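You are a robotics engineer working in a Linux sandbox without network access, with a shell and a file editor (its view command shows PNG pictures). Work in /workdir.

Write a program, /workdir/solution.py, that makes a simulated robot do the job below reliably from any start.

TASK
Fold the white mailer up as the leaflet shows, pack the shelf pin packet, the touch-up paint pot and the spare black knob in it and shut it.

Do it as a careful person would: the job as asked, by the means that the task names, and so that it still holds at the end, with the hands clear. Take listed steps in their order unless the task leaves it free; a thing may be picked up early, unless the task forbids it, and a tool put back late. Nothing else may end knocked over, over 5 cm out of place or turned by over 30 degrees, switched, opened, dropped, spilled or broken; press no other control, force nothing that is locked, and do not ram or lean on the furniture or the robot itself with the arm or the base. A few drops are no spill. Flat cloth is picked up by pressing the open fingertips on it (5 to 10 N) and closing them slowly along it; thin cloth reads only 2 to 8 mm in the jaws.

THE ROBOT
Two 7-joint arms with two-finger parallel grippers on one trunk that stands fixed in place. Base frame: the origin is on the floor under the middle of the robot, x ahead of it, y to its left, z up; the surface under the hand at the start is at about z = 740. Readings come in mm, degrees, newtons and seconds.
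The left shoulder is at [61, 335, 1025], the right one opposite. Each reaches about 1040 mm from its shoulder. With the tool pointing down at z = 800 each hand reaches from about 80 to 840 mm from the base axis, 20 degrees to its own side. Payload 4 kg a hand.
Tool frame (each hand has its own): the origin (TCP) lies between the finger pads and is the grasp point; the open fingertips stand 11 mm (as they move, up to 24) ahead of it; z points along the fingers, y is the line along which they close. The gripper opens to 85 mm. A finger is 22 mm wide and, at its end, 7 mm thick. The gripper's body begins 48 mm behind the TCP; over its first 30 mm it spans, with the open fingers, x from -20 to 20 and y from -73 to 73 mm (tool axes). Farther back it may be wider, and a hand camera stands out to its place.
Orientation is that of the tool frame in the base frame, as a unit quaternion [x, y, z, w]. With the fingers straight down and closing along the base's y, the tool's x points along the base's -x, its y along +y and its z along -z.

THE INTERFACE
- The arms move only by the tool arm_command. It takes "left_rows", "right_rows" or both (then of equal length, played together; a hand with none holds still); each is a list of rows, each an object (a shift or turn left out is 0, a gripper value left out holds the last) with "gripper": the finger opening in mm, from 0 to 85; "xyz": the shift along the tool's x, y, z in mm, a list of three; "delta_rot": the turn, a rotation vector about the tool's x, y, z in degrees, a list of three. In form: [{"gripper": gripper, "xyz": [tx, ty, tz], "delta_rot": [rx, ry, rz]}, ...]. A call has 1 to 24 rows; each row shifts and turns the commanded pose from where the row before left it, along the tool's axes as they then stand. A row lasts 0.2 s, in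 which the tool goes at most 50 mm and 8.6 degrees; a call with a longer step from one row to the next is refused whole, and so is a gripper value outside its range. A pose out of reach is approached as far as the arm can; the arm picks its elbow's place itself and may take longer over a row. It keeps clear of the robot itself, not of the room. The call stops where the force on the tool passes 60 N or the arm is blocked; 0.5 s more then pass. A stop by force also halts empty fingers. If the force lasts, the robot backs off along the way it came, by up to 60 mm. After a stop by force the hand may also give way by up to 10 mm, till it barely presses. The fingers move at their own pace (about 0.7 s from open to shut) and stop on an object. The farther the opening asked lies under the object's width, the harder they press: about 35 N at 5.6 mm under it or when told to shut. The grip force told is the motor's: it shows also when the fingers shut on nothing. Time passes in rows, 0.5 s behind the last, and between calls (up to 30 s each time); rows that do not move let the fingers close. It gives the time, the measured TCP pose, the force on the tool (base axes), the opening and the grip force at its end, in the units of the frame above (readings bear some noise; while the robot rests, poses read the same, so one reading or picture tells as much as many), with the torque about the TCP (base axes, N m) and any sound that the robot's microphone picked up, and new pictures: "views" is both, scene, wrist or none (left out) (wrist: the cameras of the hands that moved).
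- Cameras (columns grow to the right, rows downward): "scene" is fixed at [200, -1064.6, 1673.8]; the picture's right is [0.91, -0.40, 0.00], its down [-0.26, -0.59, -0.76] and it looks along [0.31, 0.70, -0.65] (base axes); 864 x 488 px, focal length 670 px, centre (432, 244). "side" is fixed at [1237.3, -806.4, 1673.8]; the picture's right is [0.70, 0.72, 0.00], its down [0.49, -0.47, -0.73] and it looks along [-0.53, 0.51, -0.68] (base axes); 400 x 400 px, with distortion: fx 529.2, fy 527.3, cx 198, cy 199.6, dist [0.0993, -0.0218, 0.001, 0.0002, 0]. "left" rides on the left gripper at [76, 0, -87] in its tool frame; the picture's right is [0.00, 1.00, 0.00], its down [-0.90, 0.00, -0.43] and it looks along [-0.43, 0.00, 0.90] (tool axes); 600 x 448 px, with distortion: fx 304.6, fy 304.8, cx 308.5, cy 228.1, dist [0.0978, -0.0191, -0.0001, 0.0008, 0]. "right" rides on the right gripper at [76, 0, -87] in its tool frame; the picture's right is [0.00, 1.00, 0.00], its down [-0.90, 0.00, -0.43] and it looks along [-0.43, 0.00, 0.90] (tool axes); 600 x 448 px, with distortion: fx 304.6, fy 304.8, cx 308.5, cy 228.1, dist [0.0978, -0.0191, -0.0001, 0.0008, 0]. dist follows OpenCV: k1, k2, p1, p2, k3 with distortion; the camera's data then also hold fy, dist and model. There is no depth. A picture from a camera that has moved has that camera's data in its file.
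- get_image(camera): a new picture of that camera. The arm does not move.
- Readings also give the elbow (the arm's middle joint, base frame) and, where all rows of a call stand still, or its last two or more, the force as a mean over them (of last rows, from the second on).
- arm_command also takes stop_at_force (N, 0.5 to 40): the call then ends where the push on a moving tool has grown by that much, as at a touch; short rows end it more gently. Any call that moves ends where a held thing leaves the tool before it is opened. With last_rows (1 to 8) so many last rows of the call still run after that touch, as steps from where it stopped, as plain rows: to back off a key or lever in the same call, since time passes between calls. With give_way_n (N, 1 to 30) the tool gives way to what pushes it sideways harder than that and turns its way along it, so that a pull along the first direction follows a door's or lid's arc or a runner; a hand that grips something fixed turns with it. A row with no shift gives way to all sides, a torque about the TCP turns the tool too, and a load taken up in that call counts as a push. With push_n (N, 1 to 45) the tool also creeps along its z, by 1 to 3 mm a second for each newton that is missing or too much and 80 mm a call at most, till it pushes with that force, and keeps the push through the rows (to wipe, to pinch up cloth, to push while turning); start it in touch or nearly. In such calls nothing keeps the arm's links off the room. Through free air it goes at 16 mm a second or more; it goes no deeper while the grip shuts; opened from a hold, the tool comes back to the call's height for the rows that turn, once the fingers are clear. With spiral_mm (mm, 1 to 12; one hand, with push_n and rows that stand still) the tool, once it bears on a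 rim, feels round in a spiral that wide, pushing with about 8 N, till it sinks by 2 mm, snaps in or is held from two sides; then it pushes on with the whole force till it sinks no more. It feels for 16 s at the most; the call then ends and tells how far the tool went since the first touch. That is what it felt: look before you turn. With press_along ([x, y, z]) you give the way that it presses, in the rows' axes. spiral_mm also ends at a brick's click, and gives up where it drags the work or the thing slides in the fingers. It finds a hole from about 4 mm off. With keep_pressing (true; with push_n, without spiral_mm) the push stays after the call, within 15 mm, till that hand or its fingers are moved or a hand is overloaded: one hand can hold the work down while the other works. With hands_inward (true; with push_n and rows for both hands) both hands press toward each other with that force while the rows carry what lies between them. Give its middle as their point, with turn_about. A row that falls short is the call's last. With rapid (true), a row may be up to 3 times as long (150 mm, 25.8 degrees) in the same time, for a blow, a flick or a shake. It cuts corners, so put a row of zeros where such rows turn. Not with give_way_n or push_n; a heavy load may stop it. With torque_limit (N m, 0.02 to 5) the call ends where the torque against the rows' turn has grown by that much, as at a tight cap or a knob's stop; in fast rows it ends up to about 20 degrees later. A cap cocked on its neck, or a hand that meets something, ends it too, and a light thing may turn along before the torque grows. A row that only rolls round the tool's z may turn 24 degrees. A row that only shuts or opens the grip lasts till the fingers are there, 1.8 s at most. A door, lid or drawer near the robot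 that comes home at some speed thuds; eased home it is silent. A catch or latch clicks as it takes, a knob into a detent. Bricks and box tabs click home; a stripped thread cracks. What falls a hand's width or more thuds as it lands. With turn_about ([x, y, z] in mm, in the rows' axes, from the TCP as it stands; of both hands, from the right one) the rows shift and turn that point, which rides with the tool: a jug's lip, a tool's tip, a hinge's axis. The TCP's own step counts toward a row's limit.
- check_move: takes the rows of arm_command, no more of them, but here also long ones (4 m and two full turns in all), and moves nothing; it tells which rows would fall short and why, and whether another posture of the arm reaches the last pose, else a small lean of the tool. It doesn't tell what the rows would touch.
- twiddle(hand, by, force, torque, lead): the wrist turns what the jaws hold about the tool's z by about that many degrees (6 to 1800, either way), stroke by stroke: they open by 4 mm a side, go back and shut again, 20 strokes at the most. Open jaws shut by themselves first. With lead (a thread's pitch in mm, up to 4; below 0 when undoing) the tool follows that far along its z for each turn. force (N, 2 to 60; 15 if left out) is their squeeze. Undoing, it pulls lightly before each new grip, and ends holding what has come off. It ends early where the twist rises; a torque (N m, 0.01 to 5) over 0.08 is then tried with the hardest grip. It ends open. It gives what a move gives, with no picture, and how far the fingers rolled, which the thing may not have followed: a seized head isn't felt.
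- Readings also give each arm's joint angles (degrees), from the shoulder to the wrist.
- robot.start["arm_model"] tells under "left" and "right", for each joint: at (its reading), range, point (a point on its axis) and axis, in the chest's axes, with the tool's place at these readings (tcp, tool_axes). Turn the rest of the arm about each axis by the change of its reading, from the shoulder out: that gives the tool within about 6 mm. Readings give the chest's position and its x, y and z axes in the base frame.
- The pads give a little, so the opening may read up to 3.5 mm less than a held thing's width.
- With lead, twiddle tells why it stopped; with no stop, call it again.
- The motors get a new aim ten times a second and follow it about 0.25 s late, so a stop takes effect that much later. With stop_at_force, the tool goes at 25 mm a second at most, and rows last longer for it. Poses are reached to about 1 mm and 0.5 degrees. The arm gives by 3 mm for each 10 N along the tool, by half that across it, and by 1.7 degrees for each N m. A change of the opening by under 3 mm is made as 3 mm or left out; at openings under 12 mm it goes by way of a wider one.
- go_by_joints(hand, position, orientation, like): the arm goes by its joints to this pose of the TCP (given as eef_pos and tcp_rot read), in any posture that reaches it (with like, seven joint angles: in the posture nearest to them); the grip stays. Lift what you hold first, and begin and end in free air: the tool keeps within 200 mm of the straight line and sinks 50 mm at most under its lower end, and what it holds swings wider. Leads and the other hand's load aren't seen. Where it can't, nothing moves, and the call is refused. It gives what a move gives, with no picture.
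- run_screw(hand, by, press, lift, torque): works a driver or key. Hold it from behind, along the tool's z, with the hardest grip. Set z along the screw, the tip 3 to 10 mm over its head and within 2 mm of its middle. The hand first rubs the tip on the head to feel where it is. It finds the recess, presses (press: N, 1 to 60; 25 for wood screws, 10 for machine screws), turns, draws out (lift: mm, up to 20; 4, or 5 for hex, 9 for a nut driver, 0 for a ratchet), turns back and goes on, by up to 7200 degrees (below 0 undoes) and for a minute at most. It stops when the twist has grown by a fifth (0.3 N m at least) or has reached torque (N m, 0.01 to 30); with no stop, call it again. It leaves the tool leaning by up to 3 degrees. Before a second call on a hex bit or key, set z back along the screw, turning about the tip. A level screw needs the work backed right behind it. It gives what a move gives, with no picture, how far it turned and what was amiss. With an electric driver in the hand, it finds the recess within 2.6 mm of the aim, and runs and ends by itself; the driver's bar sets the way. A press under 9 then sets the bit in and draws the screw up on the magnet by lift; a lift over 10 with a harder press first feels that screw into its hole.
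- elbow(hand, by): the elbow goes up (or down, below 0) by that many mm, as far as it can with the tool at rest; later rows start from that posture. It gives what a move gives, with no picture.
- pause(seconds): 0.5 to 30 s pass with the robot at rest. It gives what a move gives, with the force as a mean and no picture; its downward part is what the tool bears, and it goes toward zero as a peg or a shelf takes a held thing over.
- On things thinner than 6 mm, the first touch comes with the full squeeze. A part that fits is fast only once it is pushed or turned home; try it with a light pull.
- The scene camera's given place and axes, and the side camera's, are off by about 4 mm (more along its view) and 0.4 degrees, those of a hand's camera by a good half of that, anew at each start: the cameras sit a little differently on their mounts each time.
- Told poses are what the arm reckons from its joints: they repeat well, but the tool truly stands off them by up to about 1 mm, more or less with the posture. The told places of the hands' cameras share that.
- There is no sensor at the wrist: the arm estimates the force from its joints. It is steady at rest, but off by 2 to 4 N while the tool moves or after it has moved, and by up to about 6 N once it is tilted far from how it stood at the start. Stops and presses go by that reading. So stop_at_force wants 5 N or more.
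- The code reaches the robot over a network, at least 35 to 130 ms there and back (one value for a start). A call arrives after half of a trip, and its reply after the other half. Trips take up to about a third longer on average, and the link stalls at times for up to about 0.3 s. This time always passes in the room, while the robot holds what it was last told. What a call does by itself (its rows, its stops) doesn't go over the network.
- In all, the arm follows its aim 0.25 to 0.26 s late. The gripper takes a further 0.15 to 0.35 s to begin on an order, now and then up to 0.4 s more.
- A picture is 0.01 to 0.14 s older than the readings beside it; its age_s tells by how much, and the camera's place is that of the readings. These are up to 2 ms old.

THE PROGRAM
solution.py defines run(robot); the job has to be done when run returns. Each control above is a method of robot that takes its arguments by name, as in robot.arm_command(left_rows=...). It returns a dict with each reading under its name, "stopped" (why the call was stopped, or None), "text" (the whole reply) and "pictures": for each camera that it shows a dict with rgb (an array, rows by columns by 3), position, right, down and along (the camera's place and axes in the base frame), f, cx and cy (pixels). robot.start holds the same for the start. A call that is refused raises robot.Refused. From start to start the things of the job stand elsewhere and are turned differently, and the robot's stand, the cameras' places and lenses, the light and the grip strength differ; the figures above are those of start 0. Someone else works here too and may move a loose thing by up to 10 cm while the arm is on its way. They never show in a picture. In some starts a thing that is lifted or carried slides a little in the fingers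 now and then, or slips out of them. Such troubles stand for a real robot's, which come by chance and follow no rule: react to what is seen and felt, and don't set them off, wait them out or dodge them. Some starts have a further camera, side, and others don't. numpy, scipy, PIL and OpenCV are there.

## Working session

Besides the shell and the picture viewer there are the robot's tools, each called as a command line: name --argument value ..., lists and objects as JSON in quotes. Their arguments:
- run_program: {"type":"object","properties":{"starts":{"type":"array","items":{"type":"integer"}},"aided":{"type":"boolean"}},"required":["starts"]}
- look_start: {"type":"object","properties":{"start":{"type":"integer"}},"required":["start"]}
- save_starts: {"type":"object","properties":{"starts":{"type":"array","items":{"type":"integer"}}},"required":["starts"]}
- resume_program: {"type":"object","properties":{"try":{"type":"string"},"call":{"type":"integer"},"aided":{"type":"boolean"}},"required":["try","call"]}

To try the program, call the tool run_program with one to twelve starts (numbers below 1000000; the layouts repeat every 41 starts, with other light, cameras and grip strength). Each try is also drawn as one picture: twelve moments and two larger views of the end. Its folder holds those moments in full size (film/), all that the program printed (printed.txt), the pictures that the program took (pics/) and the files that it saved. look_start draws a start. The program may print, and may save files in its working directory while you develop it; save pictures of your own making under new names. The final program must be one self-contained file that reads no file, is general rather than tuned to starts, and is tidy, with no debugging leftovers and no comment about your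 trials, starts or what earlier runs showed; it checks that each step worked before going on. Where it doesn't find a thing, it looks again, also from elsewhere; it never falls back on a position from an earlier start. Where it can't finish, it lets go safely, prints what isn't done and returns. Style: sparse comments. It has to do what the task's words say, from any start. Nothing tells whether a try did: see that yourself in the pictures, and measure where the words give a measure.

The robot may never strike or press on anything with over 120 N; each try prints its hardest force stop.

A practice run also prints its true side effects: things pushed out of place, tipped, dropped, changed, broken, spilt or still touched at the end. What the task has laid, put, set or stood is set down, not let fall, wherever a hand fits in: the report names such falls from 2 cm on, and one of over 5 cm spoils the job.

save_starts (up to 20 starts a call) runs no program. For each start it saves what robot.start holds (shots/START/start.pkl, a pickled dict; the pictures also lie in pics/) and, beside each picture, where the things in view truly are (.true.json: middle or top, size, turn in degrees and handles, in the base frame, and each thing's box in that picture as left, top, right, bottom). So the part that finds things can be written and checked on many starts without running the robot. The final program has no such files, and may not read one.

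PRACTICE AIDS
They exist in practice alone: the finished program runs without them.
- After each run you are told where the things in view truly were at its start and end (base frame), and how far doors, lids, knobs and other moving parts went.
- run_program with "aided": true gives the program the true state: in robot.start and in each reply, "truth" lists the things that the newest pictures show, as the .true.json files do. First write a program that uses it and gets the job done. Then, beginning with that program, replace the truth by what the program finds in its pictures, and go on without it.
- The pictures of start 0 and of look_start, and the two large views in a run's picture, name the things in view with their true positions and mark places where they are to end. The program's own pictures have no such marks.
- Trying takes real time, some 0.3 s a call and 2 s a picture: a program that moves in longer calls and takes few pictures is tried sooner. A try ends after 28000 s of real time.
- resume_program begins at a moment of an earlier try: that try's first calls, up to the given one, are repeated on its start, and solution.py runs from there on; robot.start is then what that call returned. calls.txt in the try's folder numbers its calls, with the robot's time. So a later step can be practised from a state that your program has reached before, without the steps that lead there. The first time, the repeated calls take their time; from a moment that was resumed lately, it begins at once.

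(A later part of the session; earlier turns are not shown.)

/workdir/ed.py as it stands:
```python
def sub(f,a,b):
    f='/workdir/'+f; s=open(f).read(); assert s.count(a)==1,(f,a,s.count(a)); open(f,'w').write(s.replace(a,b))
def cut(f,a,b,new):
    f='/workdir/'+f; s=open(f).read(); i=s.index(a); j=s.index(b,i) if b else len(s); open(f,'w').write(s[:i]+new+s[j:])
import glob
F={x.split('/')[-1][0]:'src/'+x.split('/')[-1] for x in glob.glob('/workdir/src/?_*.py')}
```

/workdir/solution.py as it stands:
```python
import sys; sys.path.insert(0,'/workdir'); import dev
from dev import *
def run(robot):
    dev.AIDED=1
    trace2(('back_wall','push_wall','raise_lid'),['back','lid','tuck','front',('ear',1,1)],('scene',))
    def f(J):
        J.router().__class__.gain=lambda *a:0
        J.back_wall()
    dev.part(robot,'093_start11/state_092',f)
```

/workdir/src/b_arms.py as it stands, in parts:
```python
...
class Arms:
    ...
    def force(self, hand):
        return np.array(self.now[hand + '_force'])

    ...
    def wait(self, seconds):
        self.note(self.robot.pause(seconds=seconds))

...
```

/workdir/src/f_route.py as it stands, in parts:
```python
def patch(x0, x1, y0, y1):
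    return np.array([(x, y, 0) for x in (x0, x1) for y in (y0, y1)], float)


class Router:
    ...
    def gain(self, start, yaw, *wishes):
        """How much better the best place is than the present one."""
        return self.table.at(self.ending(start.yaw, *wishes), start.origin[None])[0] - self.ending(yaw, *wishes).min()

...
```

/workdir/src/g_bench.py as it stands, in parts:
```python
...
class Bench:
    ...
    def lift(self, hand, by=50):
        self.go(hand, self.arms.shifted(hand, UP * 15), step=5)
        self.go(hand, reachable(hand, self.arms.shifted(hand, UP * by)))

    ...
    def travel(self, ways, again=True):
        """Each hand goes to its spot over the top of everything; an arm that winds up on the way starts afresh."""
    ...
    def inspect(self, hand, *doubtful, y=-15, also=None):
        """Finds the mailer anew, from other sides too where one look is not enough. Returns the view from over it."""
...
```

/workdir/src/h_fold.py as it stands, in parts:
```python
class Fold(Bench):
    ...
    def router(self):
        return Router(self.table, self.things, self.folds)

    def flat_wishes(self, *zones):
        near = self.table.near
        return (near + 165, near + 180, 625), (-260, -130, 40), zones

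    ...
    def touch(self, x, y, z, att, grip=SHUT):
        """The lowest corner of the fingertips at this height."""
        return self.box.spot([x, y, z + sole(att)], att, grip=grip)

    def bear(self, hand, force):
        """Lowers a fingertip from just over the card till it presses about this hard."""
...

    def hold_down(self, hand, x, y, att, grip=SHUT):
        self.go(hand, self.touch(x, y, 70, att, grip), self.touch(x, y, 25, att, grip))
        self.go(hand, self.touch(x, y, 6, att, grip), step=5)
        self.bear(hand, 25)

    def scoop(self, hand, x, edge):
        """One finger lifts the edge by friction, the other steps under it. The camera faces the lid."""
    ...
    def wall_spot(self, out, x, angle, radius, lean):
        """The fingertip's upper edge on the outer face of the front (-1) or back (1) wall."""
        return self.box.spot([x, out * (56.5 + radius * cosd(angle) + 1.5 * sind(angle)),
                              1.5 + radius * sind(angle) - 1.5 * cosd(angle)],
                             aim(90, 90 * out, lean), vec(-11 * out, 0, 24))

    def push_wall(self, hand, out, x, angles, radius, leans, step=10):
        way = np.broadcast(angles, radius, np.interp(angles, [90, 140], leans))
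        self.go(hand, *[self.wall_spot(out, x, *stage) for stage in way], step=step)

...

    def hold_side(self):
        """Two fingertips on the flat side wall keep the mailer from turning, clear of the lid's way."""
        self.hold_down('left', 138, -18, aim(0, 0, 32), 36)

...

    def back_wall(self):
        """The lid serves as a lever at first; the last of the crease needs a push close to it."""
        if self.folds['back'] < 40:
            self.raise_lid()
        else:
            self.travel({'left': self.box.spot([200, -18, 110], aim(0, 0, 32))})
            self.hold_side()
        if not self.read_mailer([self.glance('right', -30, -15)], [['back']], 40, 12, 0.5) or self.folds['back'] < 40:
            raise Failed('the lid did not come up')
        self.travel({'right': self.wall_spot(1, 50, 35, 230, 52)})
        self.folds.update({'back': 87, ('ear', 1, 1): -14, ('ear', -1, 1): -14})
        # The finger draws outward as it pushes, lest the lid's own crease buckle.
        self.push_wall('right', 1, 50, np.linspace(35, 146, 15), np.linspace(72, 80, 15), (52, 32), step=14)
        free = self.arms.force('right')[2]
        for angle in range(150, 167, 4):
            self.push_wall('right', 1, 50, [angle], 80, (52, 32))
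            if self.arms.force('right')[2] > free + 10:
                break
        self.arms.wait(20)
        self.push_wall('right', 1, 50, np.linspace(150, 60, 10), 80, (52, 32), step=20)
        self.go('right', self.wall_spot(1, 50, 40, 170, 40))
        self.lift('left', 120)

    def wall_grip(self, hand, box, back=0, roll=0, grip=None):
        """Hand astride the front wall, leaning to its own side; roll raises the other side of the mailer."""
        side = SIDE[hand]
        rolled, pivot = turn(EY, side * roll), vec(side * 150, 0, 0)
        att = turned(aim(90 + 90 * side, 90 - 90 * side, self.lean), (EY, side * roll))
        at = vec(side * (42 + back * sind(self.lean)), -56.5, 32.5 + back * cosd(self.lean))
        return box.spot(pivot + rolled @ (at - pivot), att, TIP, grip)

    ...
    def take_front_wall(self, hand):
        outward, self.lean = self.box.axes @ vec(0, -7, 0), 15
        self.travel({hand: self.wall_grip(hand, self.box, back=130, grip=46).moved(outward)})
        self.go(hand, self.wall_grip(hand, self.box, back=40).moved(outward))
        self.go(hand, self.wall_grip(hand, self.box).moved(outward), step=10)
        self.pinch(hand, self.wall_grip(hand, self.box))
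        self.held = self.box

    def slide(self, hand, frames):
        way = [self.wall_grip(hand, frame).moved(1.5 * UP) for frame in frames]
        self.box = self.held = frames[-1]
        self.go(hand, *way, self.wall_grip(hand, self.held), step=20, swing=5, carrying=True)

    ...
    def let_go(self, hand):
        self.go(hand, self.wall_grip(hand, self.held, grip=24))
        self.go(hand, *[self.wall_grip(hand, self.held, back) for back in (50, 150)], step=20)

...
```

```bash
cd /workdir && cat src/c_view.py src/e_things.py; ls runs | tail -30; head -c 600 runs/093*start11/log.txt
```

```text
CAMERA = vec(76, 0, -87)
BROWN = vec(0.61, 0.47, 0.37)
OWN_HAND = np.array([(268, 250), (340, 250), (358, 322), (425, 325), (600, 430), (600, 448), (0, 448), (0, 430),
                     (185, 325), (250, 322)])


class View:
    """A wrist picture, with its colours scaled so that the table is always the same brown."""

    def __init__(self, hand, picture, arms, error, table):
        self.hand, self.error = hand, error
        self.position = np.array(picture['position'], float)
        self.axes = np.column_stack([picture[k] for k in ('right', 'down', 'along')]).astype(float)
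        self.focal = vec(picture['f'], picture.get('fy', picture['f']))
        self.centre = vec(picture['cx'], picture['cy'])
        self.dist = np.array(picture.get('dist', [0] * 5), float)
        rgb = cv2.GaussianBlur(picture['rgb'].astype(np.float32), (0, 0), 0.7)
        self.seen = self.unhidden(rgb.shape[:2], arms)
        self.rgb = rgb * (BROWN / self.table_colour(rgb)).astype(np.float32)
        self.rate(table)

    def rate(self, table):
        """white is 1 on card and 0 on the table, in shade too. card is 1 for yes, -1 for no and 0 for unknown."""
        r, g, b = np.moveaxis(np.log(self.rgb + 0.02), -1, 0)
        self.white = np.clip(1 - 2.1 * abs(r - b) - 4 * np.maximum(abs(g - 0.48 * r - 0.52 * b) - 0.05, 0), 0, 1)
        lit = np.clip(self.rgb.max(2) / 0.08 - 2, 0, 1)
        self.plain, cluttered = self.seen, 0
        if table:
            ground = self.ground()
            # The cloth's hem and checks would pass for card.
            self.white = np.where(table.at(table.cloth, ground) < 12, ndimage.grey_opening(self.white, 9), self.white)
            cluttered = table.at(table.standing, ground) < 26
            self.plain = self.seen * (table.at(table.inside, ground) > 6) * ~cluttered
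        card = np.clip((self.white - np.where(self.plain, 0.38, 0.62)) / 0.15, -1, 1)
        self.card = np.minimum(card, lit * (1 - cluttered)) * self.seen

    def ground(self):
        """Where each pixel's ray meets the plane of the table."""
        pixels = np.indices(self.seen.shape)[::-1].reshape(2, -1).T
        flat = cv2.undistortPoints(((pixels - self.centre) / self.focal)[:, None], np.eye(3), self.dist)[:, 0]
        rays = np.column_stack([flat, np.ones(len(flat))]) @ self.axes.T
        ends = self.position + rays * (TABLE - self.position[2]) / np.minimum(rays[:, 2:], -0.01)
        return ends.reshape(*self.seen.shape, 3)

    def table_colour(self, rgb):
        pixels = rgb[:320, 100:-100][self.seen[:320, 100:-100] > 0]
        r, g, b = pixels.T
        brown = pixels[(r > 1.18 * g) & (g > 1.12 * b) & (b > 0.4 * r) & (r > 50)]
        if len(brown) < 500:
            return BROWN * max(np.percentile(rgb, 97), 1)
        redness = brown[:, 0] / brown[:, 1]
        return np.median(brown[redness > np.percentile(redness, 85) - 0.08], 0)

    def unhidden(self, size, arms):
        mask = np.ones(size, np.uint8)
        apart = np.sign(OWN_HAND[:, :1] - 304) * (1.2, 0) * max(arms.width(self.hand) - SHUT, 0)
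        cv2.fillPoly(mask, [(OWN_HAND + apart).astype(np.int32)], 0)
        other = OTHER[self.hand]
        joints = [arms.where(other, vec(x, 0, z)) for x, z in ((0, 15), (0, -45), (25, -130), (0, -310))]
        joints.append(arms.now[other + '_elbow'])
        steps = np.linspace(0, 4, 50)
        balls = np.column_stack([np.interp(steps, range(5), c) for c in np.array(joints).T])
        depths = (balls - self.position) @ self.axes[:, 2]
        for uv, depth, radius in zip(self.project(balls), depths, np.interp(steps, range(5), [25, 80, 95, 65, 70])):
            if depth > radius:
                cv2.circle(mask, tuple(int(c) for c in uv), int(self.focal[0] * radius / depth), 0, -1)
        return mask

    def project(self, points, error=None):
        error = self.error[self.hand] if error is None else error
        local = ((np.asarray(points, float) - self.position) @ self.axes - error[:3]) @ turn(error[3:], 1)
        x, y = np.moveaxis(local[..., :2] / np.maximum(local[..., 2:], 1), -1, 0)
        k1, k2, p1, p2, k3 = self.dist
        r2 = np.minimum(x * x + y * y, 2.5)
        k = 1 + r2 * (k1 + r2 * (k2 + r2 * k3))
        x, y = np.clip(x, -3, 3), np.clip(y, -3, 3)
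        bent = [x * k + 2 * p1 * x * y + p2 * (r2 + 2 * x * x), y * k + p1 * (r2 + 2 * y * y) + 2 * p2 * x * y]
        return self.centre + self.focal * np.stack(bent, -1)

    def read(self, image, uv):
        uv = np.asarray(uv, np.float32)
        shaped = uv if uv.ndim == 3 else uv[None]
        out = cv2.remap(image.astype(np.float32), shaped[..., 0], shaped[..., 1], cv2.INTER_LINEAR)
        return out if uv.ndim == 3 else out[0]

    def cover(self, solids):
        """The pixels that these convex solids hide."""
        mask, pixels = np.zeros_like(self.seen), np.round(self.project(np.vstack(solids)) * 16).astype(np.int32)
        for corners in np.split(pixels, np.cumsum([len(solid) for solid in solids[:-1]], dtype=int)):
            cv2.fillConvexPoly(mask, cv2.convexHull(corners), 1, shift=4)
        return mask

    def edges(self, uv, normals, reach):
        """For each point, how far along its normal the white falls most steeply, and by how much."""
        steps = np.arange(-reach - 2, reach + 2.1, 0.5)
        line = uv[:, None] + normals[:, None] * steps[:, None]
        profile = self.read(self.white, line)
        fall = profile[:, :-4] - profile[:, 4:]
        steps, row = steps[2:-2], np.arange(len(uv))
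        best = np.argmax((fall * (1 - 0.4 * (steps / reach) ** 2))[:, 2:-2], 1) + 2
        near = best[:, None] + np.arange(-2, 3)
        weight = np.maximum(fall[row[:, None], near] - 0.5 * fall[row, best][:, None], 1e-9)
        clear = self.read(self.seen, line).min(1) > 0.99
        return (steps[near] * weight).sum(1) / weight.sum(1), fall[row, best] * clear


PACKET, POT, KNOB = 'shelf pin packet', 'paint pot', 'black knob'


def rings(*levels):
    return np.array([radius * heading(a) + z * UP for radius, z in levels for a in range(0, 360, 20)])


SOLIDS = {PACKET: np.array([(x, y, z) for x in (-26, 26) for y in (-18, 18) for z in (0, 20)], float),
          POT: rings((17, 0), (18, 30)), KNOB: rings((10, 0), (15, 17), (15, 25))}
RADIUS = {PACKET: 30, POT: 18, KNOB: 15}


def likeness(view, name, hidden):
    """From -1 to 1: yellow for the packet, colourless for the other two."""
    r, g, b = np.moveaxis(view.rgb, -1, 0)
    if name == PACKET:
        like = np.minimum((g - 1.27 * b) / (g + 0.1) / 0.1 - 2, (r - 0.75 * g) / 0.05)
    else:
        like = 3 - (np.maximum(r, g) - b) / (r + b + 0.15) / 0.035
    return np.clip(like, -1, 1) * view.seen * (1 - hidden)


def match_thing(views, likes, name, frame):
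    """Slides the thing to where it covers most of its colour. Returns its frame and how well it fits, up to 1."""
    def tally(place, margin=0):
        solid = Frame(*place[:2], TABLE, place[2]).out(SOLIDS[name])
        covers = [view.cover([solid]) for view in views]
        if margin:
            covers = [cv2.dilate(c, np.ones((margin, margin), np.uint8)) - c for c in covers]
        return sum(cv2.mean(like, c)[0] * cv2.countNonZero(c) for like, c in zip(likes, covers)), covers

    place = vec(*frame.origin[:2], frame.yaw)
    ways = np.diag([1, 1, 3])[:3 if name == PACKET else 2]
    if name == PACKET:
        place = max((vec(*place[:2], yaw) for yaw in range(0, 180, 15)), key=lambda p: tally(p)[0])
    best = tally(place)[0]
    for step in (4, 4, 2, 2, 1, 1, 0.5):
        for trial in np.vstack([ways, -ways]) * step:
            score = tally(place + trial)[0]
            if score > best:
                best, place = score, place + trial
    means = []
    for margin in (0, 9):
        score, covers = tally(place, margin)
        means.append(score / max(sum(cv2.mean(abs(like), c)[0] * cv2.countNonZero(c) for like, c in zip(likes, covers)), 150))
    return Frame(*place[:2], TABLE, place[2]), (means[0] - means[1]) / 2


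def find_things(views, names, mailer, table):
    """The frames of those of the named things that the views show on the table."""
    hidden = [cv2.dilate(view.cover(mailer), np.ones((5, 5), np.uint8)) for view in views]
    found = {}
    for kind in ([n for n in names if n == PACKET], [n for n in names if n != PACKET]):
        if not kind:
            continue
        likes = [likeness(view, kind[0], h) for view, h in zip(views, hidden)]
        seen = sum(view.read(like, view.project(table.cells + 18 * UP)) for view, like in zip(views, likes))
        size = RADIUS[kind[-1]] / table.cell
        score = cv2.GaussianBlur(seen, (0, 0), 0.5 * size) - cv2.GaussianBlur(seen, (0, 0), 1.4 * size)
        score *= (table.inside > 0) & (table.cloth > 0) & (table.standing > 0)
        fits = []
        for k in range(len(kind) + 3):
            _, top, _, (i, j) = cv2.minMaxLoc(score)
            cv2.circle(score, (i, j), int(1.8 * size), 0, -1)
            if top > 0.25:
                fits += [(*match_thing(views, likes, name, Frame(*table.cells[j, i], 0)), name) for name in kind]
        for frame, quality, name in sorted(fits, key=lambda fit: -fit[1]):
            apart = all(np.linalg.norm(frame.origin - other.origin) > 25 for other in found.values())
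            if quality > 0.55 and apart and name not in found:
                found[name] = frame
    return found


class Table:
    """Distance maps of the table top: inward from its rim, and outward from cloth and from what stands on it."""
    cell = 4

    def __init__(self, views, mailer):
        y, x = np.meshgrid(np.arange(-760, 480, self.cell), np.arange(200, 1000, self.cell))
        self.cells = np.stack([x, y, 0 * x + TABLE], -1).astype(float)
        brown, green, card, seen = np.zeros((4, *x.shape))
        for view in views:
            r, g, b = np.moveaxis(view.rgb + 0.01, -1, 0)
            uv = view.project(self.cells)
            bare = view.seen * (1 - view.cover(mailer))
            brown += view.read(bare * (abs(r / g - 1.31) < 0.08) * (abs(g / b - 1.28) < 0.12) * (r > 0.3), uv)
            green += view.read(bare * (g > 1.12 * r) * (g > b), uv)
            card += view.read(view.seen - bare, uv)
            seen += view.read(bare, uv)
        top = self.hull(ndimage.binary_opening(brown > np.maximum(0.5, 0.4 * seen), iterations=3))
        cloth = self.hull(ndimage.binary_opening(ndimage.binary_closing(green > 0.5, iterations=2), iterations=3))
        self.inside = -self.distance(top)
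        self.near = np.percentile([x[column, 0].min() for column in top.T if column.any()], 30)
        beyond = (self.inside < 0) & (x > self.near + 330)
        taken = (self.inside > 0) & (brown < 0.5) & (card < 0.5) & (x > self.near + 330) | beyond
        self.cloth = self.distance(cloth)
        self.standing = self.distance(ndimage.binary_opening(taken & ~cloth, iterations=9))

    @staticmethod
    def hull(mask):
        parts, count = ndimage.label(mask)
        sizes = np.bincount(parts.ravel())
        points = np.argwhere(mask & (sizes[parts] > 250))[:, ::-1]
        out = np.zeros(mask.shape, np.uint8)
        if len(points):
            cv2.fillConvexPoly(out, cv2.convexHull(points.astype(np.int32)), 1)
        return out > 0

    def distance(self, mask):
        if not mask.any():
            return np.full(mask.shape, 1000.0)
        return self.cell * (ndimage.distance_transform_edt(~mask) - ndimage.distance_transform_edt(mask))

    def at(self, field, points):
        index = (np.asarray(points)[..., :2] - self.cells[0, 0, :2]) / self.cell
        return ndimage.map_coordinates(field, np.moveaxis(index, -1, 0), order=1, mode='nearest')
085_start10
085_start15
085_start2
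085_start22
085_start4
085_start6
085_start9
086_start9
087_start9
088_start15
089_start4
090_start2
091_start2
092_start2
093_start11
093_start15
093_start22
093_start6
093_start8
093_start9
094_start8
095_start8
096_start8
097_start8
098_start8
099_start8
100_start11
101_start11
102_start11
103_start11
#16 survey near 332 497,-115,-82 q0.96 | err [-0.  -0.8 -0.3] 
    {'shelf pin packet': array([712., 190.]), 'paint pot': array([641., 101.]), 'black knob': array([583., 138.])}
#26 lay_out 493,-104,-123 q0.94 | err [-0.6 -1.7  0.2] 
#37 lay_out 486,-62,-173 q0.94 | err [-0.1 -1.1  0.2] 
#41 lay_out 487,-62,-173 q0.94 | err [ 0.9 -1.3  0.2] 
#52 lay_out 502,-43,179 q0.92 | err [ 0.2 -2.3  0.1] 
#80 stands 506,-61,-179 q0.94 front=78 | err [ 0.3 -2.3  0.1] fw=78
#92 back_wall 507,-37,-179 q0.83 | err [ 0.1 -1.3 -0.3] 
#133 stands 508,-17,-175 q0.93 back=92 | err [-0.5 -1.1 -0.3] bw=91 fw=73 Lbe
```

```bash
cd /workdir && cp src/h_fold.py tmp/h_fold_103.py && ./R - <<'E'
from ed import *
sub(F['h'],'''    def hold_down(self, hand, x, y, att, grip=SHUT):
        self.go(hand, self.touch(x, y, 70, att, grip), self.touch(x, y, 25, att, grip))
        self.go(hand, self.touch(x, y, 6, att, grip), step=5)
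        self.bear(hand, 25)
''','''    def hold_down(self, hand, x, y, att, grip=SHUT, force=25):
        self.go(hand, self.touch(x, y, 70, att, grip), self.touch(x, y, 25, att, grip))
        self.go(hand, self.touch(x, y, 6, att, grip), step=5)
        self.bear(hand, force)
''')
cut(F['h'],'    def hold_side(self):','    def wall_grip(','''    def back_wall(self):
        """The lid serves as a lever at first; the last of the crease needs a push close to it."""
        wishes = self.flat_wishes((patch(-20, 60, 265, 322), 3, 1))
        if self.folds['back'] < 30 and self.router().gain(self.box, 180, *wishes) > 60:
            self.take_front_wall('left')
            self.slide('left', self.router().way(self.box, 180, *wishes))
            self.let_go('left')
            self.inspect('right', y=70)
        S, leaning, flat = self.box.spot, aim(0, 0, 32), self.folds['back'] < 30
        self.travel({'left': S([200, -21, 110], leaning, grip=52),
                     'right': S([20, 290, 120], aim(90), grip=40) if flat else self.wall_spot(1, 58, 20, 260, 60)})
        # Two fingertips on the flat side wall keep the mailer from turning, clear of the lid's way.
        self.hold_down('left', 138, -21, leaning, 52, 36)
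        if flat:
            self.scoop('right', 20, 278)
            self.push_wall('right', 1, 20, np.linspace(12, 100, 18), 188, (48, 48), step=20)
            self.push_wall('right', 1, 20, np.linspace(95, 68, 5), 188, (48, 48), step=20)
        self.folds.update({'back': 87, ('ear', 1, 1): -14, ('ear', -1, 1): -14})
        self.push_wall('right', 1, 58, np.linspace(68 if flat else 25, 146, 15), 80, (52, 32), step=14)
        free = self.arms.force('right')[2]
        for angle in range(150, 167, 4):
            self.push_wall('right', 1, 58, [angle], 80, (52, 32))
            if self.arms.force('right')[2] > free + 10:
                break
        self.arms.wait(20)
        self.push_wall('right', 1, 58, np.linspace(150, 60, 10), 80, (52, 32), step=20)
        self.go('right', self.wall_spot(1, 58, 40, 170, 40))
        self.lift('left', 120)

''')
E
./D "dev.trace2(('back_wall',),('back','lid','tuck','front',('ear',1,1)),('scene',)); dev.Router.gain=lambda *a:0; dev.part(robot,'093_start11/state_092',lambda J:J.back_wall())"; sed -n 90,94p runs/093_start11/calls.txt
```

```text
90 220.9 s pause
91 221.1 s get_image
92 221.3 s get_image
93 226.9 s arm_command
94 227.9 s arm_command
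```

resume_program --try "093_start11" --call 92 --aided true

```text
start 11: the program ran to its end; ended at 307 s after 51 calls; force stops 0; side effects: none; picture: runs/104_start11/film.png
truly, at the start (base frame, mm): white mailer middle [497.0, -114.0, 741.0], turned -82.0 degrees; shelf pin packet middle [713.0, 190.0, 750.0], turned 58.0 degrees; white mailer inside top [501.0, -113.0, 743.0], turned -82.0 degrees; touch-up paint pot middle [641.0, 102.0, 755.0], turned -179.0 degrees; spare black knob middle [583.0, 137.0, 752.0], turned -2.0 degrees; white mailer right outer wall middle [513.0, -230.0, 741.0], turned to -0.0 degrees (shut 90.0, open 0.0); white mailer right back ear middle [596.0, -211.0, 741.0], turned to 0.0 degrees (shut 90.0, open 0.0); white mailer right wall top middle [517.0, -263.0, 741.0], turned to 0.0 degrees (shut 90.0, open 0.0); white mailer back wall middle [583.0, -102.0, 741.0], turned to -0.0 degrees (shut 90.0, open 0.0); white mailer right front ear middle [428.0, -234.0, 741.0], turned to -0.0 degrees (shut 90.0, open 0.0); white mailer front wall middle [412.0, -125.0, 741.0], turned to 0.0 degrees (shut 90.0, open 0.0); white mailer right inner wall middle [521.0, -295.0, 741.0], turned to 0.0 degrees (shut 90.0, open 0.0); white mailer right lid wing middle [680.0, -189.0, 741.0], turned to 0.0 degrees (shut 90.0, open 0.0); white mailer lid middle [666.0, -91.0, 741.0], turned to -0.0 degrees (shut 90.0, open 0.0); white mailer left outer wall middle [481.0, 3.0, 741.0], turned to -0.0 degrees (shut 90.0, open 0.0); white mailer left back ear middle [566.0, 7.0, 741.0], turned to 0.0 degrees (shut 90.0, open 0.0)
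truly, at the end (base frame, mm): white mailer middle [505.0, -30.0, 742.0], turned -177.0 degrees; shelf pin packet middle [713.0, 190.0, 750.0], turned 58.0 degrees; white mailer inside top [506.0, -34.0, 743.0], turned -177.0 degrees; touch-up paint pot middle [641.0, 102.0, 755.0], turned -179.0 degrees; spare black knob middle [583.0, 137.0, 752.0], turned -2.0 degrees; white mailer right lid wing middle [409.0, -80.0, 856.0], turned to 0.5 degrees (shut 90.0, open 0.0); white mailer right front ear middle [393.0, 31.0, 768.0], turned to 0.1 degrees (shut 90.0, open 0.0); white mailer right wall top middle [355.0, -37.0, 742.0], turned to 0.7 degrees (shut 90.0, open 0.0); white mailer right outer wall middle [387.0, -35.0, 742.0], turned to -0.0 degrees (shut 90.0, open 0.0); white mailer right inner wall middle [322.0, -38.0, 742.0], turned to 0.3 degrees (shut 90.0, open 0.0); white mailer right back ear middle [403.0, -103.0, 771.0], turned to -35.1 degrees (shut 90.0, open 0.0); white mailer lid middle [507.0, -75.0, 855.0], turned to 0.3 degrees (shut 90.0, open 0.0); white mailer tuck flap middle [507.0, -67.0, 935.0], turned to 1.1 degrees (shut 90.0, open 0.0); white mailer front wall middle [502.0, 36.0, 769.0], turned to 70.8 degrees (shut 90.0, open 0.0); white mailer back wall middle [508.0, -83.0, 771.0], turned to 95.3 degrees (shut 90.0, open 0.0); white mailer left lid wing middle [606.0, -71.0, 856.0], turned to 0.4 degrees (shut 90.0, open 0.0)
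truly, parts that move: white mailer right outer wall turns from 90 (shut) to 0 (open) degrees: -0 at the start, -0.3 to 1 on the way, -0 at the end; white mailer right back ear turns from 90 (shut) to 0 (open) degrees: 0 at the start, -63.1 to 0.4 on the way, -35.1 at the end; white mailer right wall top turns from 90 (shut) to 0 (open) degrees: 0 at the start, 0 to 2.4 on the way, 0.7 at the end; white mailer back wall turns from 90 (shut) to 0 (open) degrees: -0 at the start, -0 to 157.5 on the way, 95.3 at the end; white mailer right front ear turns from 90 (shut) to 0 (open) degrees: -0 at the start, -0 to 0.1 on the way, 0.1 at the end; white mailer front wall turns from 90 (shut) to 0 (open) degrees: 0 at the start, 0 to 78.2 on the way, 70.8 at the end; white mailer right inner wall turns from 90 (shut) to 0 (open) degrees: 0 at the start, 0 to 0.3 on the way, 0.3 at the end; white mailer right lid wing turns from 90 (shut) to 0 (open) degrees: 0 at the start, 0 to 0.5 on the way, 0.5 at the end
```

```bash
cd /workdir && ./L
```

```text
 T#93 back_w 134 box [ 0 -1  2] 0  back=0 lid=0 tuck=0 front=78 e++=0
 T#96 back_w 134 l[199.9 -20.1 111.5] F[-2  2  2] w52.0 r[ 19.5 291.2 120.5] F[ 1 -1  1] w40.0 box [ 0 -1  2] 0  back=0 lid=0 tuck=0 front=78 e++=0
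 T#98 back_w 137 l[138.  -20.9  31.3] F[-2  3  3] w52.0 box [ 0 -1  2] 0  back=0 lid=0 tuck=0 front=78 e++=0
 T#100 back_w 137 l[137.4 -19.8  13.4] F[0 2 1] w52.0 box [ 0 -1  2] 0  back=0 lid=0 tuck=0 front=78 e++=0
 T#102 back_w 137 l[137.4 -20.6   5.4] F[-1  2  3] w52.0 box [ 0 -1  2] 0  back=0 lid=0 tuck=0 front=78 e++=0
 T#104 back_w 137 l[136.9 -20.1   4.9] F[-1  0 12] w53.1 box [ 0 -1  2] 0  back=0 lid=0 tuck=0 front=78 e++=0
 T#106 back_w 137 l[136.6 -19.9   4.5] F[ 0 -2 19] w53.6 box [ 0 -1  2] 0  back=0 lid=0 tuck=0 front=78 e++=0
 T#108 back_w 137 l[136.4 -19.6   4.5] F[ 1 -2 26] w54.4 box [ 0 -1  2] 0  back=0 lid=0 tuck=0 front=78 e++=0
 T#110 back_w 137 l[136.2 -19.2   4.1] F[ 1 -3 32] w55.7 box [ 0 -1  2] 0  back=0 lid=0 tuck=0 front=78 e++=0
 T#112 back_w 137 l[136.2 -19.3   4. ] F[ 1 -4 36] w56.0 box [ 0 -1  2] 0  back=0 lid=-0 tuck=0 front=78 e++=0
 T#114 back_w 139 r[ 21.5 303.   11.3] F[ 1 -1  0] w40.0 box [ 0 -1  2] 0  back=0 lid=-0 tuck=0 front=78 e++=0
 T#117 back_w 139 r[ 19.3 272.9  10.3] F[ 0 -1  0] w40.0 box [ 0 -1  2] 0  back=4 lid=4 tuck=1 front=78 e++=0
 T#119 back_w 139 r[ 19.5 257.3  22.7] F[ 0 -1  0] w0.0 box [-1 -2  2] 0  back=7 lid=6 tuck=2 front=78 e++=0
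 T#122 back_w 140 r[ 21.6  32.4 178.3] F[1 0 0] w3.5 box [-1 -7  2] 2  back=91 lid=10 tuck=3 front=78 e++=0
 T#124 back_w 141 r[ 21.  135.6 166.8] F[ 0 -3  0] w3.5 box [-1 -7  2] 2  back=63 lid=4 tuck=2 front=78 e++=0
 T#126 back_w 143 r[60.6  1.9 42.6] F[4 2 7] w0.0 box [-1 -7  2] 2  back=141 lid=7 tuck=1 front=78 e++=-9
 T#128 back_w 146 r[60.1  0.  40.4] F[ 4  5 12] w0.0 box [-1 -7  2] 2  back=144 lid=5 tuck=1 front=78 e++=-14
 T#130 back_w 146 r[60.1 -1.6 37.9] F[ 6  7 16] w0.0 box [-1 -7  2] 2  back=147 lid=3 tuck=1 front=78 e++=-21
 T#132 back_w 146 r[60.1 -3.3 35.5] F[ 7  8 24] w0.0 box [-1 -7  1] 2  back=149 lid=3 tuck=1 front=78 e++=-28
 T#136 back_w 150 r[ 58.7 104.6  60.7] F[-1 -2  1] w4.0 box [-2 -7  2] 2  back=96 lid=0 tuck=1 front=71 e++=-35
 T#138 back_w 151 r[ 58.  196.3 102.5] F[ 1 -2  0] w4.0 box [-2 -7  2] 2  back=96 lid=0 tuck=1 front=71 e++=-35
 T#140 back_w 152 l[136.5 -19.4   3.4] F[ 1  0 17] w57.9 box [ 1 -7  2] 2  back=95 lid=0 tuck=1 front=71 e++=-35
 T#143 back_w 152 l[137.7 -21.  119.1] F[0 1 0] w52.5 box [ 2 -7  2] 2  back=95 lid=0 tuck=1 front=71 e++=-35
```

```bash
cd /workdir && grep -h "stands.*back=\|stands.*front=" runs/08[05]*/log.txt runs/093*/log.txt | cut -c1-150; grep -h "survey" runs/08[05]*/log.txt runs/093*/log.txt | cut -c1-50
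```

```text
#65 stands 530,-149,-179 q0.95 front=88 | err [ 0.1 -1.9 -0.3] fw=89 Rfe=-22
#119 stands 525,-123,-177 q0.98 back=91 | err [ 0.2 -1.4 -0.5] bw=91 Lbe=-23 Rbe=-23
#73 stands 542,-116,-180 q0.93 front=88 | err [-0.1 -0.8  0.3] fw=89 Rfe=-21
#113 stands 545,-110,-179 q1.00 back=92 | err [ 0.2 -0.7 -0.3] bw=90 Lbe=-14 Lfe=-21 lid=11 Rbe=-14
#75 stands 497,-149,-177 q0.96 front=80 | err [-0.6  0.4  0.4] fw=81
#129 stands 507,-64,-178 q0.90 back=90 | err [-0.2  0.2  0.4] bw=88 Lbe=-13 Rbe=-13
#80 stands 597,-73,-179 q0.91 front=88 | err [ 0.  -0.6  0.1] fw=88 Rfe=-19
#124 stands NOT FOUND 597,-73,-179 q0.65 back=87 | err [ -7.  -12.6  -2.9] bw=96 fw=74 Lbe=-38 Lfe=-19 Rbe=-38
#131 stands 604,-59,-176 q0.96 back=92 | err [ 0.3  1.1 -0. ] 
#95 stands 594,-64,-180 q0.93 front=88 | err [-0.9 -0.7  0.1] fw=89 Rfe=-21
#134 stands 598,-54,-179 q0.95 back=91 | err [-1.  -1.3 -0.3] bw=90 Lbe=-24 Lfe=-21 Rbe=-24
#41 stands 560,-120,-173 q0.97 front=88 | err [-1.6  0.2 -0.4] fw=89 Rfe=-21
#83 stands 561,-112,-171 q0.95 back=92 | err [-0.9 -0.5 -0.5] bw=93 fw=84 Lbe=-30 Lfe=-21 Rbe=-30
#93 stands 504,-126,177 q1.00 front=89 | err [-0.4  0.8 -0.1] fw=89 Lfe=-21 Rfe=-21
#130 stands 508,-120,177 q0.94 back=91 | err [ 1.4  0.6 -0.5] bw=90 Lbe=-21 Rbe=-21
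#78 stands 539,-164,-179 q0.92 front=90 | err [-1.5 -2.5 -0.2] fw=89 Rfe=-20
#131 stands 553,-117,-180 q1.00 back=8 | err [-0.3 -0.1 -0.5] Lfe=-20
#171 stands 556,-100,-179 q0.85 back=92 | err [-0.2 -0.5  0.2] bw=89 Lbe=-13 lid=7 Rbe=-13
#80 stands 487,-69,-178 q0.96 front=80 | err [-1.5 -1.1  0.4] fw=81
#134 stands 503,-11,180 q0.98 back=7 | err [ 0.4  0.4 -0.1] 
#175 stands 506,-1,-179 q0.91 back=92 | err [-0.4 -0.2  0.3] bw=93 fw=79 Lbe=-28 Rbe=-28
#85 stands 502,-87,-180 q1.00 front=88 | err [ 1.7 -1.9  0.1] fw=89 Lfe=-22 Rfe=-22
#123 stands 504,-68,-180 q0.96 back=89 | err [-0.2 -0.5  0.5] bw=88 Lbe=-13 Rbe=-13
#80 stands 506,-61,-179 q0.94 front=78 | err [ 0.3 -2.3  0.1] fw=78
#133 stands 508,-17,-175 q0.93 back=92 | err [-0.5 -1.1 -0.3] bw=91 fw=73 Lbe=-13 lid=21 Rbe=-13
#105 stands 593,-58,178 q0.94 front=88 | err [-0.5 -1.   0.4] fw=89 Rfe=-20
#144 stands 596,-53,179 q0.90 back=91 | err [-0.6 -0.5  0.2] bw=90 Lbe=-18 Lfe=-20 Rbe=-18
#93 stands 504,-128,179 q1.00 front=88 | err [-0.6  0.7  0.2] fw=89 Lfe=-21 Rfe=-21
#132 stands 511,-122,-180 q0.93 back=91 | err [0.9 0.1 0.1] bw=90 Lbe=-20 Rbe=-20
#83 stands 487,-60,-179 q0.99 front=82 | err [-1.7 -1.  -0.5] fw=83
#135 stands 498,-27,-180 q0.93 back=89 | err [-0.3 -0.3  0.2] bw=88 Lbe=-13 Rbe=-13
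#61 stands 622,-48,178 q0.90 front=15 | err [ 1.3 -0.6  0.2] fw=84
#89 stands 627,-27,178 q0.94 front=88 | err [ 0.8 -1.   0.1] fw=93 Rfe=-33
#129 stands 632,-21,180 q0.83 back=92 | err [ 1.9 -0.2 -0.4] bw=93 Lbe=-29 Lfe=-33 Rbe=-29
#96 stands 553,-75,-179 q0.95 front=88 | err [ 0.1 -0.3 -0.2] fw=89 Rfe=-22
#148 stands 531,-80,-180 q0.98 back=88 | err [ 0.3 -0.3  0.1] bw=88 Lbe=-14 Lfe=-22 Rbe=-14
#16 survey near 332 547,-240,-148 q0.97 | err [ 0.
#16 survey near 380 517,-158,-66 q0.98 | err [-0.4
#31 survey near 328 549,-131,165 q0.97 | err [-0.6
#16 survey near 428 552,-133,-87 q0.98 | err [-0.6
#16 survey near 432 603,-167,-22 q0.97 | err [-1.1
#16 survey near 332 561,-134,-174 q0.99 | err [-0.
#16 survey near 332 536,-253,41 q0.96 | err [ 0.2 
#16 survey near 380 538,-240,-75 q0.97 | err [-1.9
#16 survey near 328 551,-84,173 q0.97 | err [-0.6 
#16 survey near 332 491,-150,-42 q0.97 | err [ 0.2
#16 survey near 332 497,-115,-82 q0.96 | err [-0. 
#32 survey near 432 603,-167,-22 q0.98 | err [-1. 
#16 survey near 332 536,-253,41 q0.96 | err [ 0.2 
#16 survey near 328 552,-84,173 q0.98 | err [-0.4 
#15 survey near 432 661,-74,146 q0.98 | err [ 1.9 
#16 survey near 332 491,-150,-42 q0.98 | err [ 0.2
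```

```bash
cd /workdir && ./R - <<'E'
from ed import *
cut(F['h'],'    def back_wall(self):','    def wall_grip(','''    def back_wall(self):
        """The lid serves as a lever at first; the last of the crease needs a push close to it."""
        flat, wishes = self.folds['back'] < 30, self.flat_wishes((patch(-20, 60, 265, 322), 3, 1))
        if flat and self.router().gain(self.box, 180, *wishes) > 60:
            self.take_front_wall('left')
            self.slide('left', self.router().way(self.box, 180, *wishes))
            self.let_go('left')
            self.inspect('right', y=70)
        S, leaning = self.box.spot, aim(0, 0, 32)
        self.travel({'left': S([200, -22, 110], leaning, grip=52),
                     'right': S([20, 290, 120], aim(90), grip=40) if flat else self.wall_spot(1, 58, 25, 260, 52)})
        # Two fingertips on the flat side wall keep the mailer from turning, clear of the lid's way.
        self.hold_down('left', 139, -22, leaning, 52, 36)
        if flat:
            self.scoop('right', 20, 278)
            self.push_wall('right', 1, 20, np.r_[12:101:5, 95:67:-7], 188, (48, 48), step=20)
        self.folds.update({'back': 87, ('ear', 1, 1): -14, ('ear', -1, 1): -14})
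        free = self.arms.force('right')[2]
        self.push_wall('right', 1, 58, np.linspace(68 if flat else 25, 146, 15), 80, (52, 32), step=14)
        for angle in range(150, 167, 4):
            if self.arms.force('right')[2] < free + 13:
                self.push_wall('right', 1, 58, [angle], 80, (52, 32))
        self.arms.wait(20)
        self.push_wall('right', 1, 58, np.linspace(150, 60, 10), 80, (52, 32), step=20)
        self.go('right', self.wall_spot(1, 58, 40, 170, 40))
        self.lift('left', 120)

''')
E
./B
```

```text
1562 solution.py
```

run_program --starts '[11,8]'

```text
start 11: the program ran to its end; ended at 1091 s after 425 calls; force stops 0; side effects: none; picture: runs/105_start11/film.png
truly, at the start (base frame, mm): white mailer middle [497.0, -114.0, 741.0], turned -82.0 degrees; shelf pin packet middle [713.0, 190.0, 750.0], turned 58.0 degrees; white mailer inside top [501.0, -113.0, 743.0], turned -82.0 degrees; touch-up paint pot middle [641.0, 102.0, 755.0], turned -179.0 degrees; spare black knob middle [583.0, 137.0, 752.0], turned -2.0 degrees; white mailer right outer wall middle [513.0, -230.0, 741.0], turned to -0.0 degrees (shut 90.0, open 0.0); white mailer right back ear middle [596.0, -211.0, 741.0], turned to 0.0 degrees (shut 90.0, open 0.0); white mailer right wall top middle [517.0, -263.0, 741.0], turned to 0.0 degrees (shut 90.0, open 0.0); white mailer back wall middle [583.0, -102.0, 741.0], turned to -0.0 degrees (shut 90.0, open 0.0); white mailer right front ear middle [428.0, -234.0, 741.0], turned to -0.0 degrees (shut 90.0, open 0.0); white mailer front wall middle [412.0, -125.0, 741.0], turned to 0.0 degrees (shut 90.0, open 0.0); white mailer right inner wall middle [521.0, -295.0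, 741.0], turned to 0.0 degrees (shut 90.0, open 0.0); white mailer right lid wing middle [680.0, -189.0, 741.0], turned to 0.0 degrees (shut 90.0, open 0.0); white mailer lid middle [666.0, -91.0, 741.0], turned to -0.0 degrees (shut 90.0, open 0.0); white mailer left outer wall middle [481.0, 3.0, 741.0], turned to -0.0 degrees (shut 90.0, open 0.0); white mailer left back ear middle [566.0, 7.0, 741.0], turned to 0.0 degrees (shut 90.0, open 0.0)
truly, at the end (base frame, mm): white mailer middle [475.0, -77.0, 741.0], turned -180.0 degrees; shelf pin packet middle [474.0, -105.0, 753.0], turned -90.0 degrees; white mailer inside top [475.0, -81.0, 743.0], turned -180.0 degrees; touch-up paint pot middle [502.0, -56.0, 758.0], turned 152.0 degrees; spare black knob middle [449.0, -56.0, 755.0], turned -2.0 degrees; green cloth middle [526.0, -549.0, 741.0], its own corners [[365.0, -739.0, 741.0], [670.0, -737.0, 741.0], [677.0, -372.0, 741.0], [371.0, -374.0, 741.0]], 100% lying open; stain bottle middle [543.0, -797.0, 773.0], turned -90.0 degrees; roller sleeve middle [625.0, -797.0, 778.0], turned 90.0 degrees; filler tub middle [455.0, -797.0, 761.0], turned -90.0 degrees
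truly, parts that move: white mailer right outer wall turns from 90 (shut) to 0 (open) degrees: -0 at the start, -0.2 to 90.6 on the way, 89.6 at the end; white mailer right back ear turns from 90 (shut) to 0 (open) degrees: 0 at the start, -40.4 to 161.7 on the way, 89.5 at the end; white mailer right wall top turns from 90 (shut) to 0 (open) degrees: 0 at the start, -0.1 to 98.9 on the way, 83 at the end; white mailer back wall turns from 90 (shut) to 0 (open) degrees: -0 at the start, -0.2 to 151 on the way, 90.9 at the end; white mailer right front ear turns from 90 (shut) to 0 (open) degrees: -0 at the start, -39.7 to 157.9 on the way, 89.5 at the end; white mailer front wall turns from 90 (shut) to 0 (open) degrees: 0 at the start, 0 to 149.6 on the way, 89.5 at the end; white mailer right inner wall turns from 90 (shut) to 0 (open) degrees: 0 at the start, 0 to 109.4 on the way, 96.2 at the end; white mailer right lid wing turns from 90 (shut) to 0 (open) degrees: 0 at the start, -15.1 to 163.1 on the way, 96.1 at the end
The mailer is folded, packed and shut.

start 8: the program ran to its end; ended at 1084 s after 422 calls; force stops 0; side effects: none; picture: runs/105_start8/film.png
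truly, at the start (base frame, mm): white mailer middle [659.0, -74.0, 741.0], turned 146.0 degrees; shelf pin packet middle [665.0, 178.0, 750.0], turned -28.0 degrees; white mailer inside top [657.0, -77.0, 743.0], turned 146.0 degrees; touch-up paint pot middle [465.0, 183.0, 755.0], turned 16.0 degrees; spare black knob middle [742.0, 176.0, 752.0], turned -45.0 degrees; white mailer right lid wing middle [482.0, -162.0, 741.0], turned to 0.0 degrees (shut 90.0, open 0.0); white mailer lid middle [565.0, -216.0, 741.0], turned to -0.0 degrees (shut 90.0, open 0.0); white mailer tuck flap middle [520.0, -283.0, 741.0], turned to -0.0 degrees (shut 90.0, open 0.0); white mailer back wall middle [611.0, -146.0, 741.0], turned to -0.0 degrees (shut 90.0, open 0.0); white mailer right back ear middle [521.0, -84.0, 741.0], turned to 0.0 degrees (shut 90.0, open 0.0); white mailer left lid wing middle [647.0, -271.0, 741.0], turned to 0.0 degrees (shut 90.0, open 0.0); white mailer left back ear middle [704.0, -205.0, 741.0], turned to 0.0 degrees (shut 90.0, open 0.0); white mailer right outer wall middle [561.0, -8.0, 741.0], turned to -0.0 degrees (shut 90.0, open 0.0); white mailer right wall top middle [533.0, 10.0, 741.0], turned to 0.0 degrees (shut 90.0, open 0.0); white mailer right inner wall middle [506.0, 28.0, 741.0], turned to 0.0 degrees (shut 90.0, open 0.0); white mailer left outer wall middle [757.0, -139.0, 741.0], turned to -0.0 degrees (shut 90.0, open 0.0)
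truly, at the end (base frame, mm): white mailer middle [558.0, 10.0, 741.0], turned -180.0 degrees; shelf pin packet middle [559.0, -17.0, 753.0], turned -91.0 degrees; white mailer inside top [558.0, 6.0, 743.0], turned -180.0 degrees; touch-up paint pot middle [586.0, 30.0, 758.0], turned 14.0 degrees; spare black knob middle [533.0, 34.0, 755.0], turned 166.0 degrees; green cloth middle [626.0, -549.0, 741.0], its own corners [[465.0, -739.0, 741.0], [770.0, -737.0, 741.0], [777.0, -372.0, 741.0], [471.0, -374.0, 741.0]], 100% lying open; filler tub middle [555.0, -797.0, 761.0], turned -90.0 degrees; stain bottle middle [643.0, -797.0, 773.0], turned -90.0 degrees
truly, parts that move: white mailer right lid wing turns from 90 (shut) to 0 (open) degrees: 0 at the start, -16 to 166.5 on the way, 98.5 at the end; white mailer lid turns from 90 (shut) to 0 (open) degrees: -0 at the start, -4.1 to 91.5 on the way, 91.5 at the end; white mailer tuck flap turns from 90 (shut) to 0 (open) degrees: -0 at the start, -0.9 to 107.6 on the way, 88 at the end; white mailer back wall turns from 90 (shut) to 0 (open) degrees: -0 at the start, -0 to 152 on the way, 90.9 at the end; white mailer right back ear turns from 90 (shut) to 0 (open) degrees: 0 at the start, -44.2 to 162.5 on the way, 89.5 at the end; white mailer left lid wing turns from 90 (shut) to 0 (open) degrees: 0 at the start, -15.8 to 154.1 on the way, 90.6 at the end; white mailer left back ear turns from 90 (shut) to 0 (open) degrees: 0 at the start, -44.2 to 160.5 on the way, 89.5 at the end; white mailer right outer wall turns from 90 (shut) to 0 (open) degrees: -0 at the start, -0.3 to 90.6 on the way, 89.5 at the end
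While trying to shut the lid: the card is caught
The mailer is folded, packed and shut.
```

```bash
cd /workdir; for d in $(ls -d runs/105*); do echo $d; cat $d/printed.txt; done
```

```text
runs/105_start11
The mailer is folded, packed and shut.
runs/105_start8
While trying to shut the lid: the card is caught
The mailer is folded, packed and shut.
```

View /workdir/runs/105_start8/film.png

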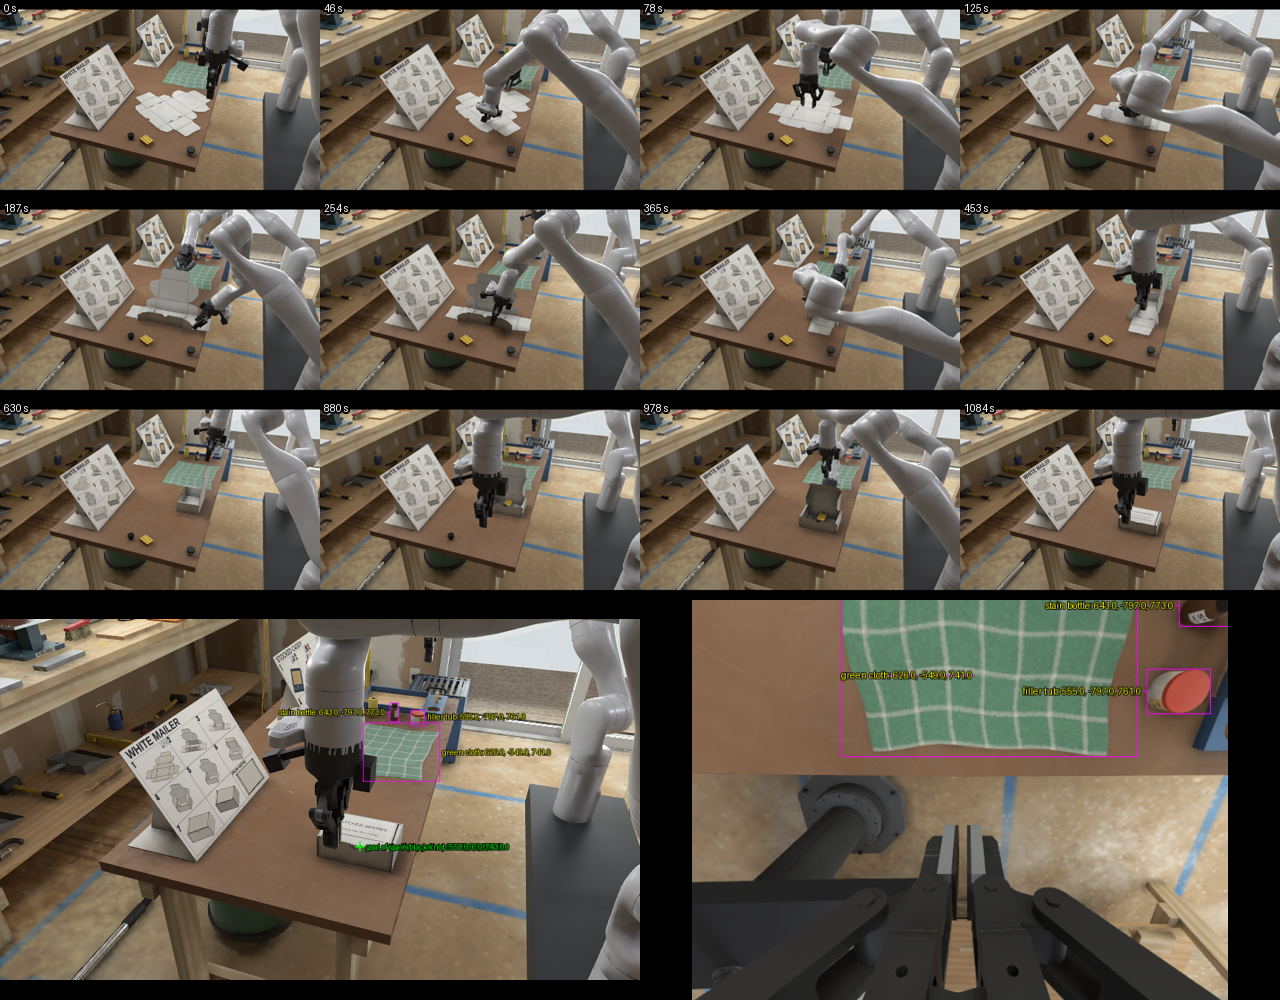

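```bash
cd /workdir && cp solution.py tmp/solution_105.py; ls runs/105_start8 runs/105_start8/film; ls start0 start0/pics
```

```text
runs/105_start8:
calls.txt
film
film.png
pics
printed.txt
solution.py

runs/105_start8/film:
00_0s.png
01_46s.png
02_78s.png
03_125s.png
04_187s.png
05_254s.png
06_365s.png
07_453s.png
08_630s.png
09_880s.png
10_978s.png
11_1084s.png
start0:
pics

start0/pics:
000_left.json
000_left.png
000_right.json
000_right.png
000_scene.json
000_scene.png
000_side.json
000_side.png
```

```bash
cd /workdir && ./D
```

```text
(no output)
```

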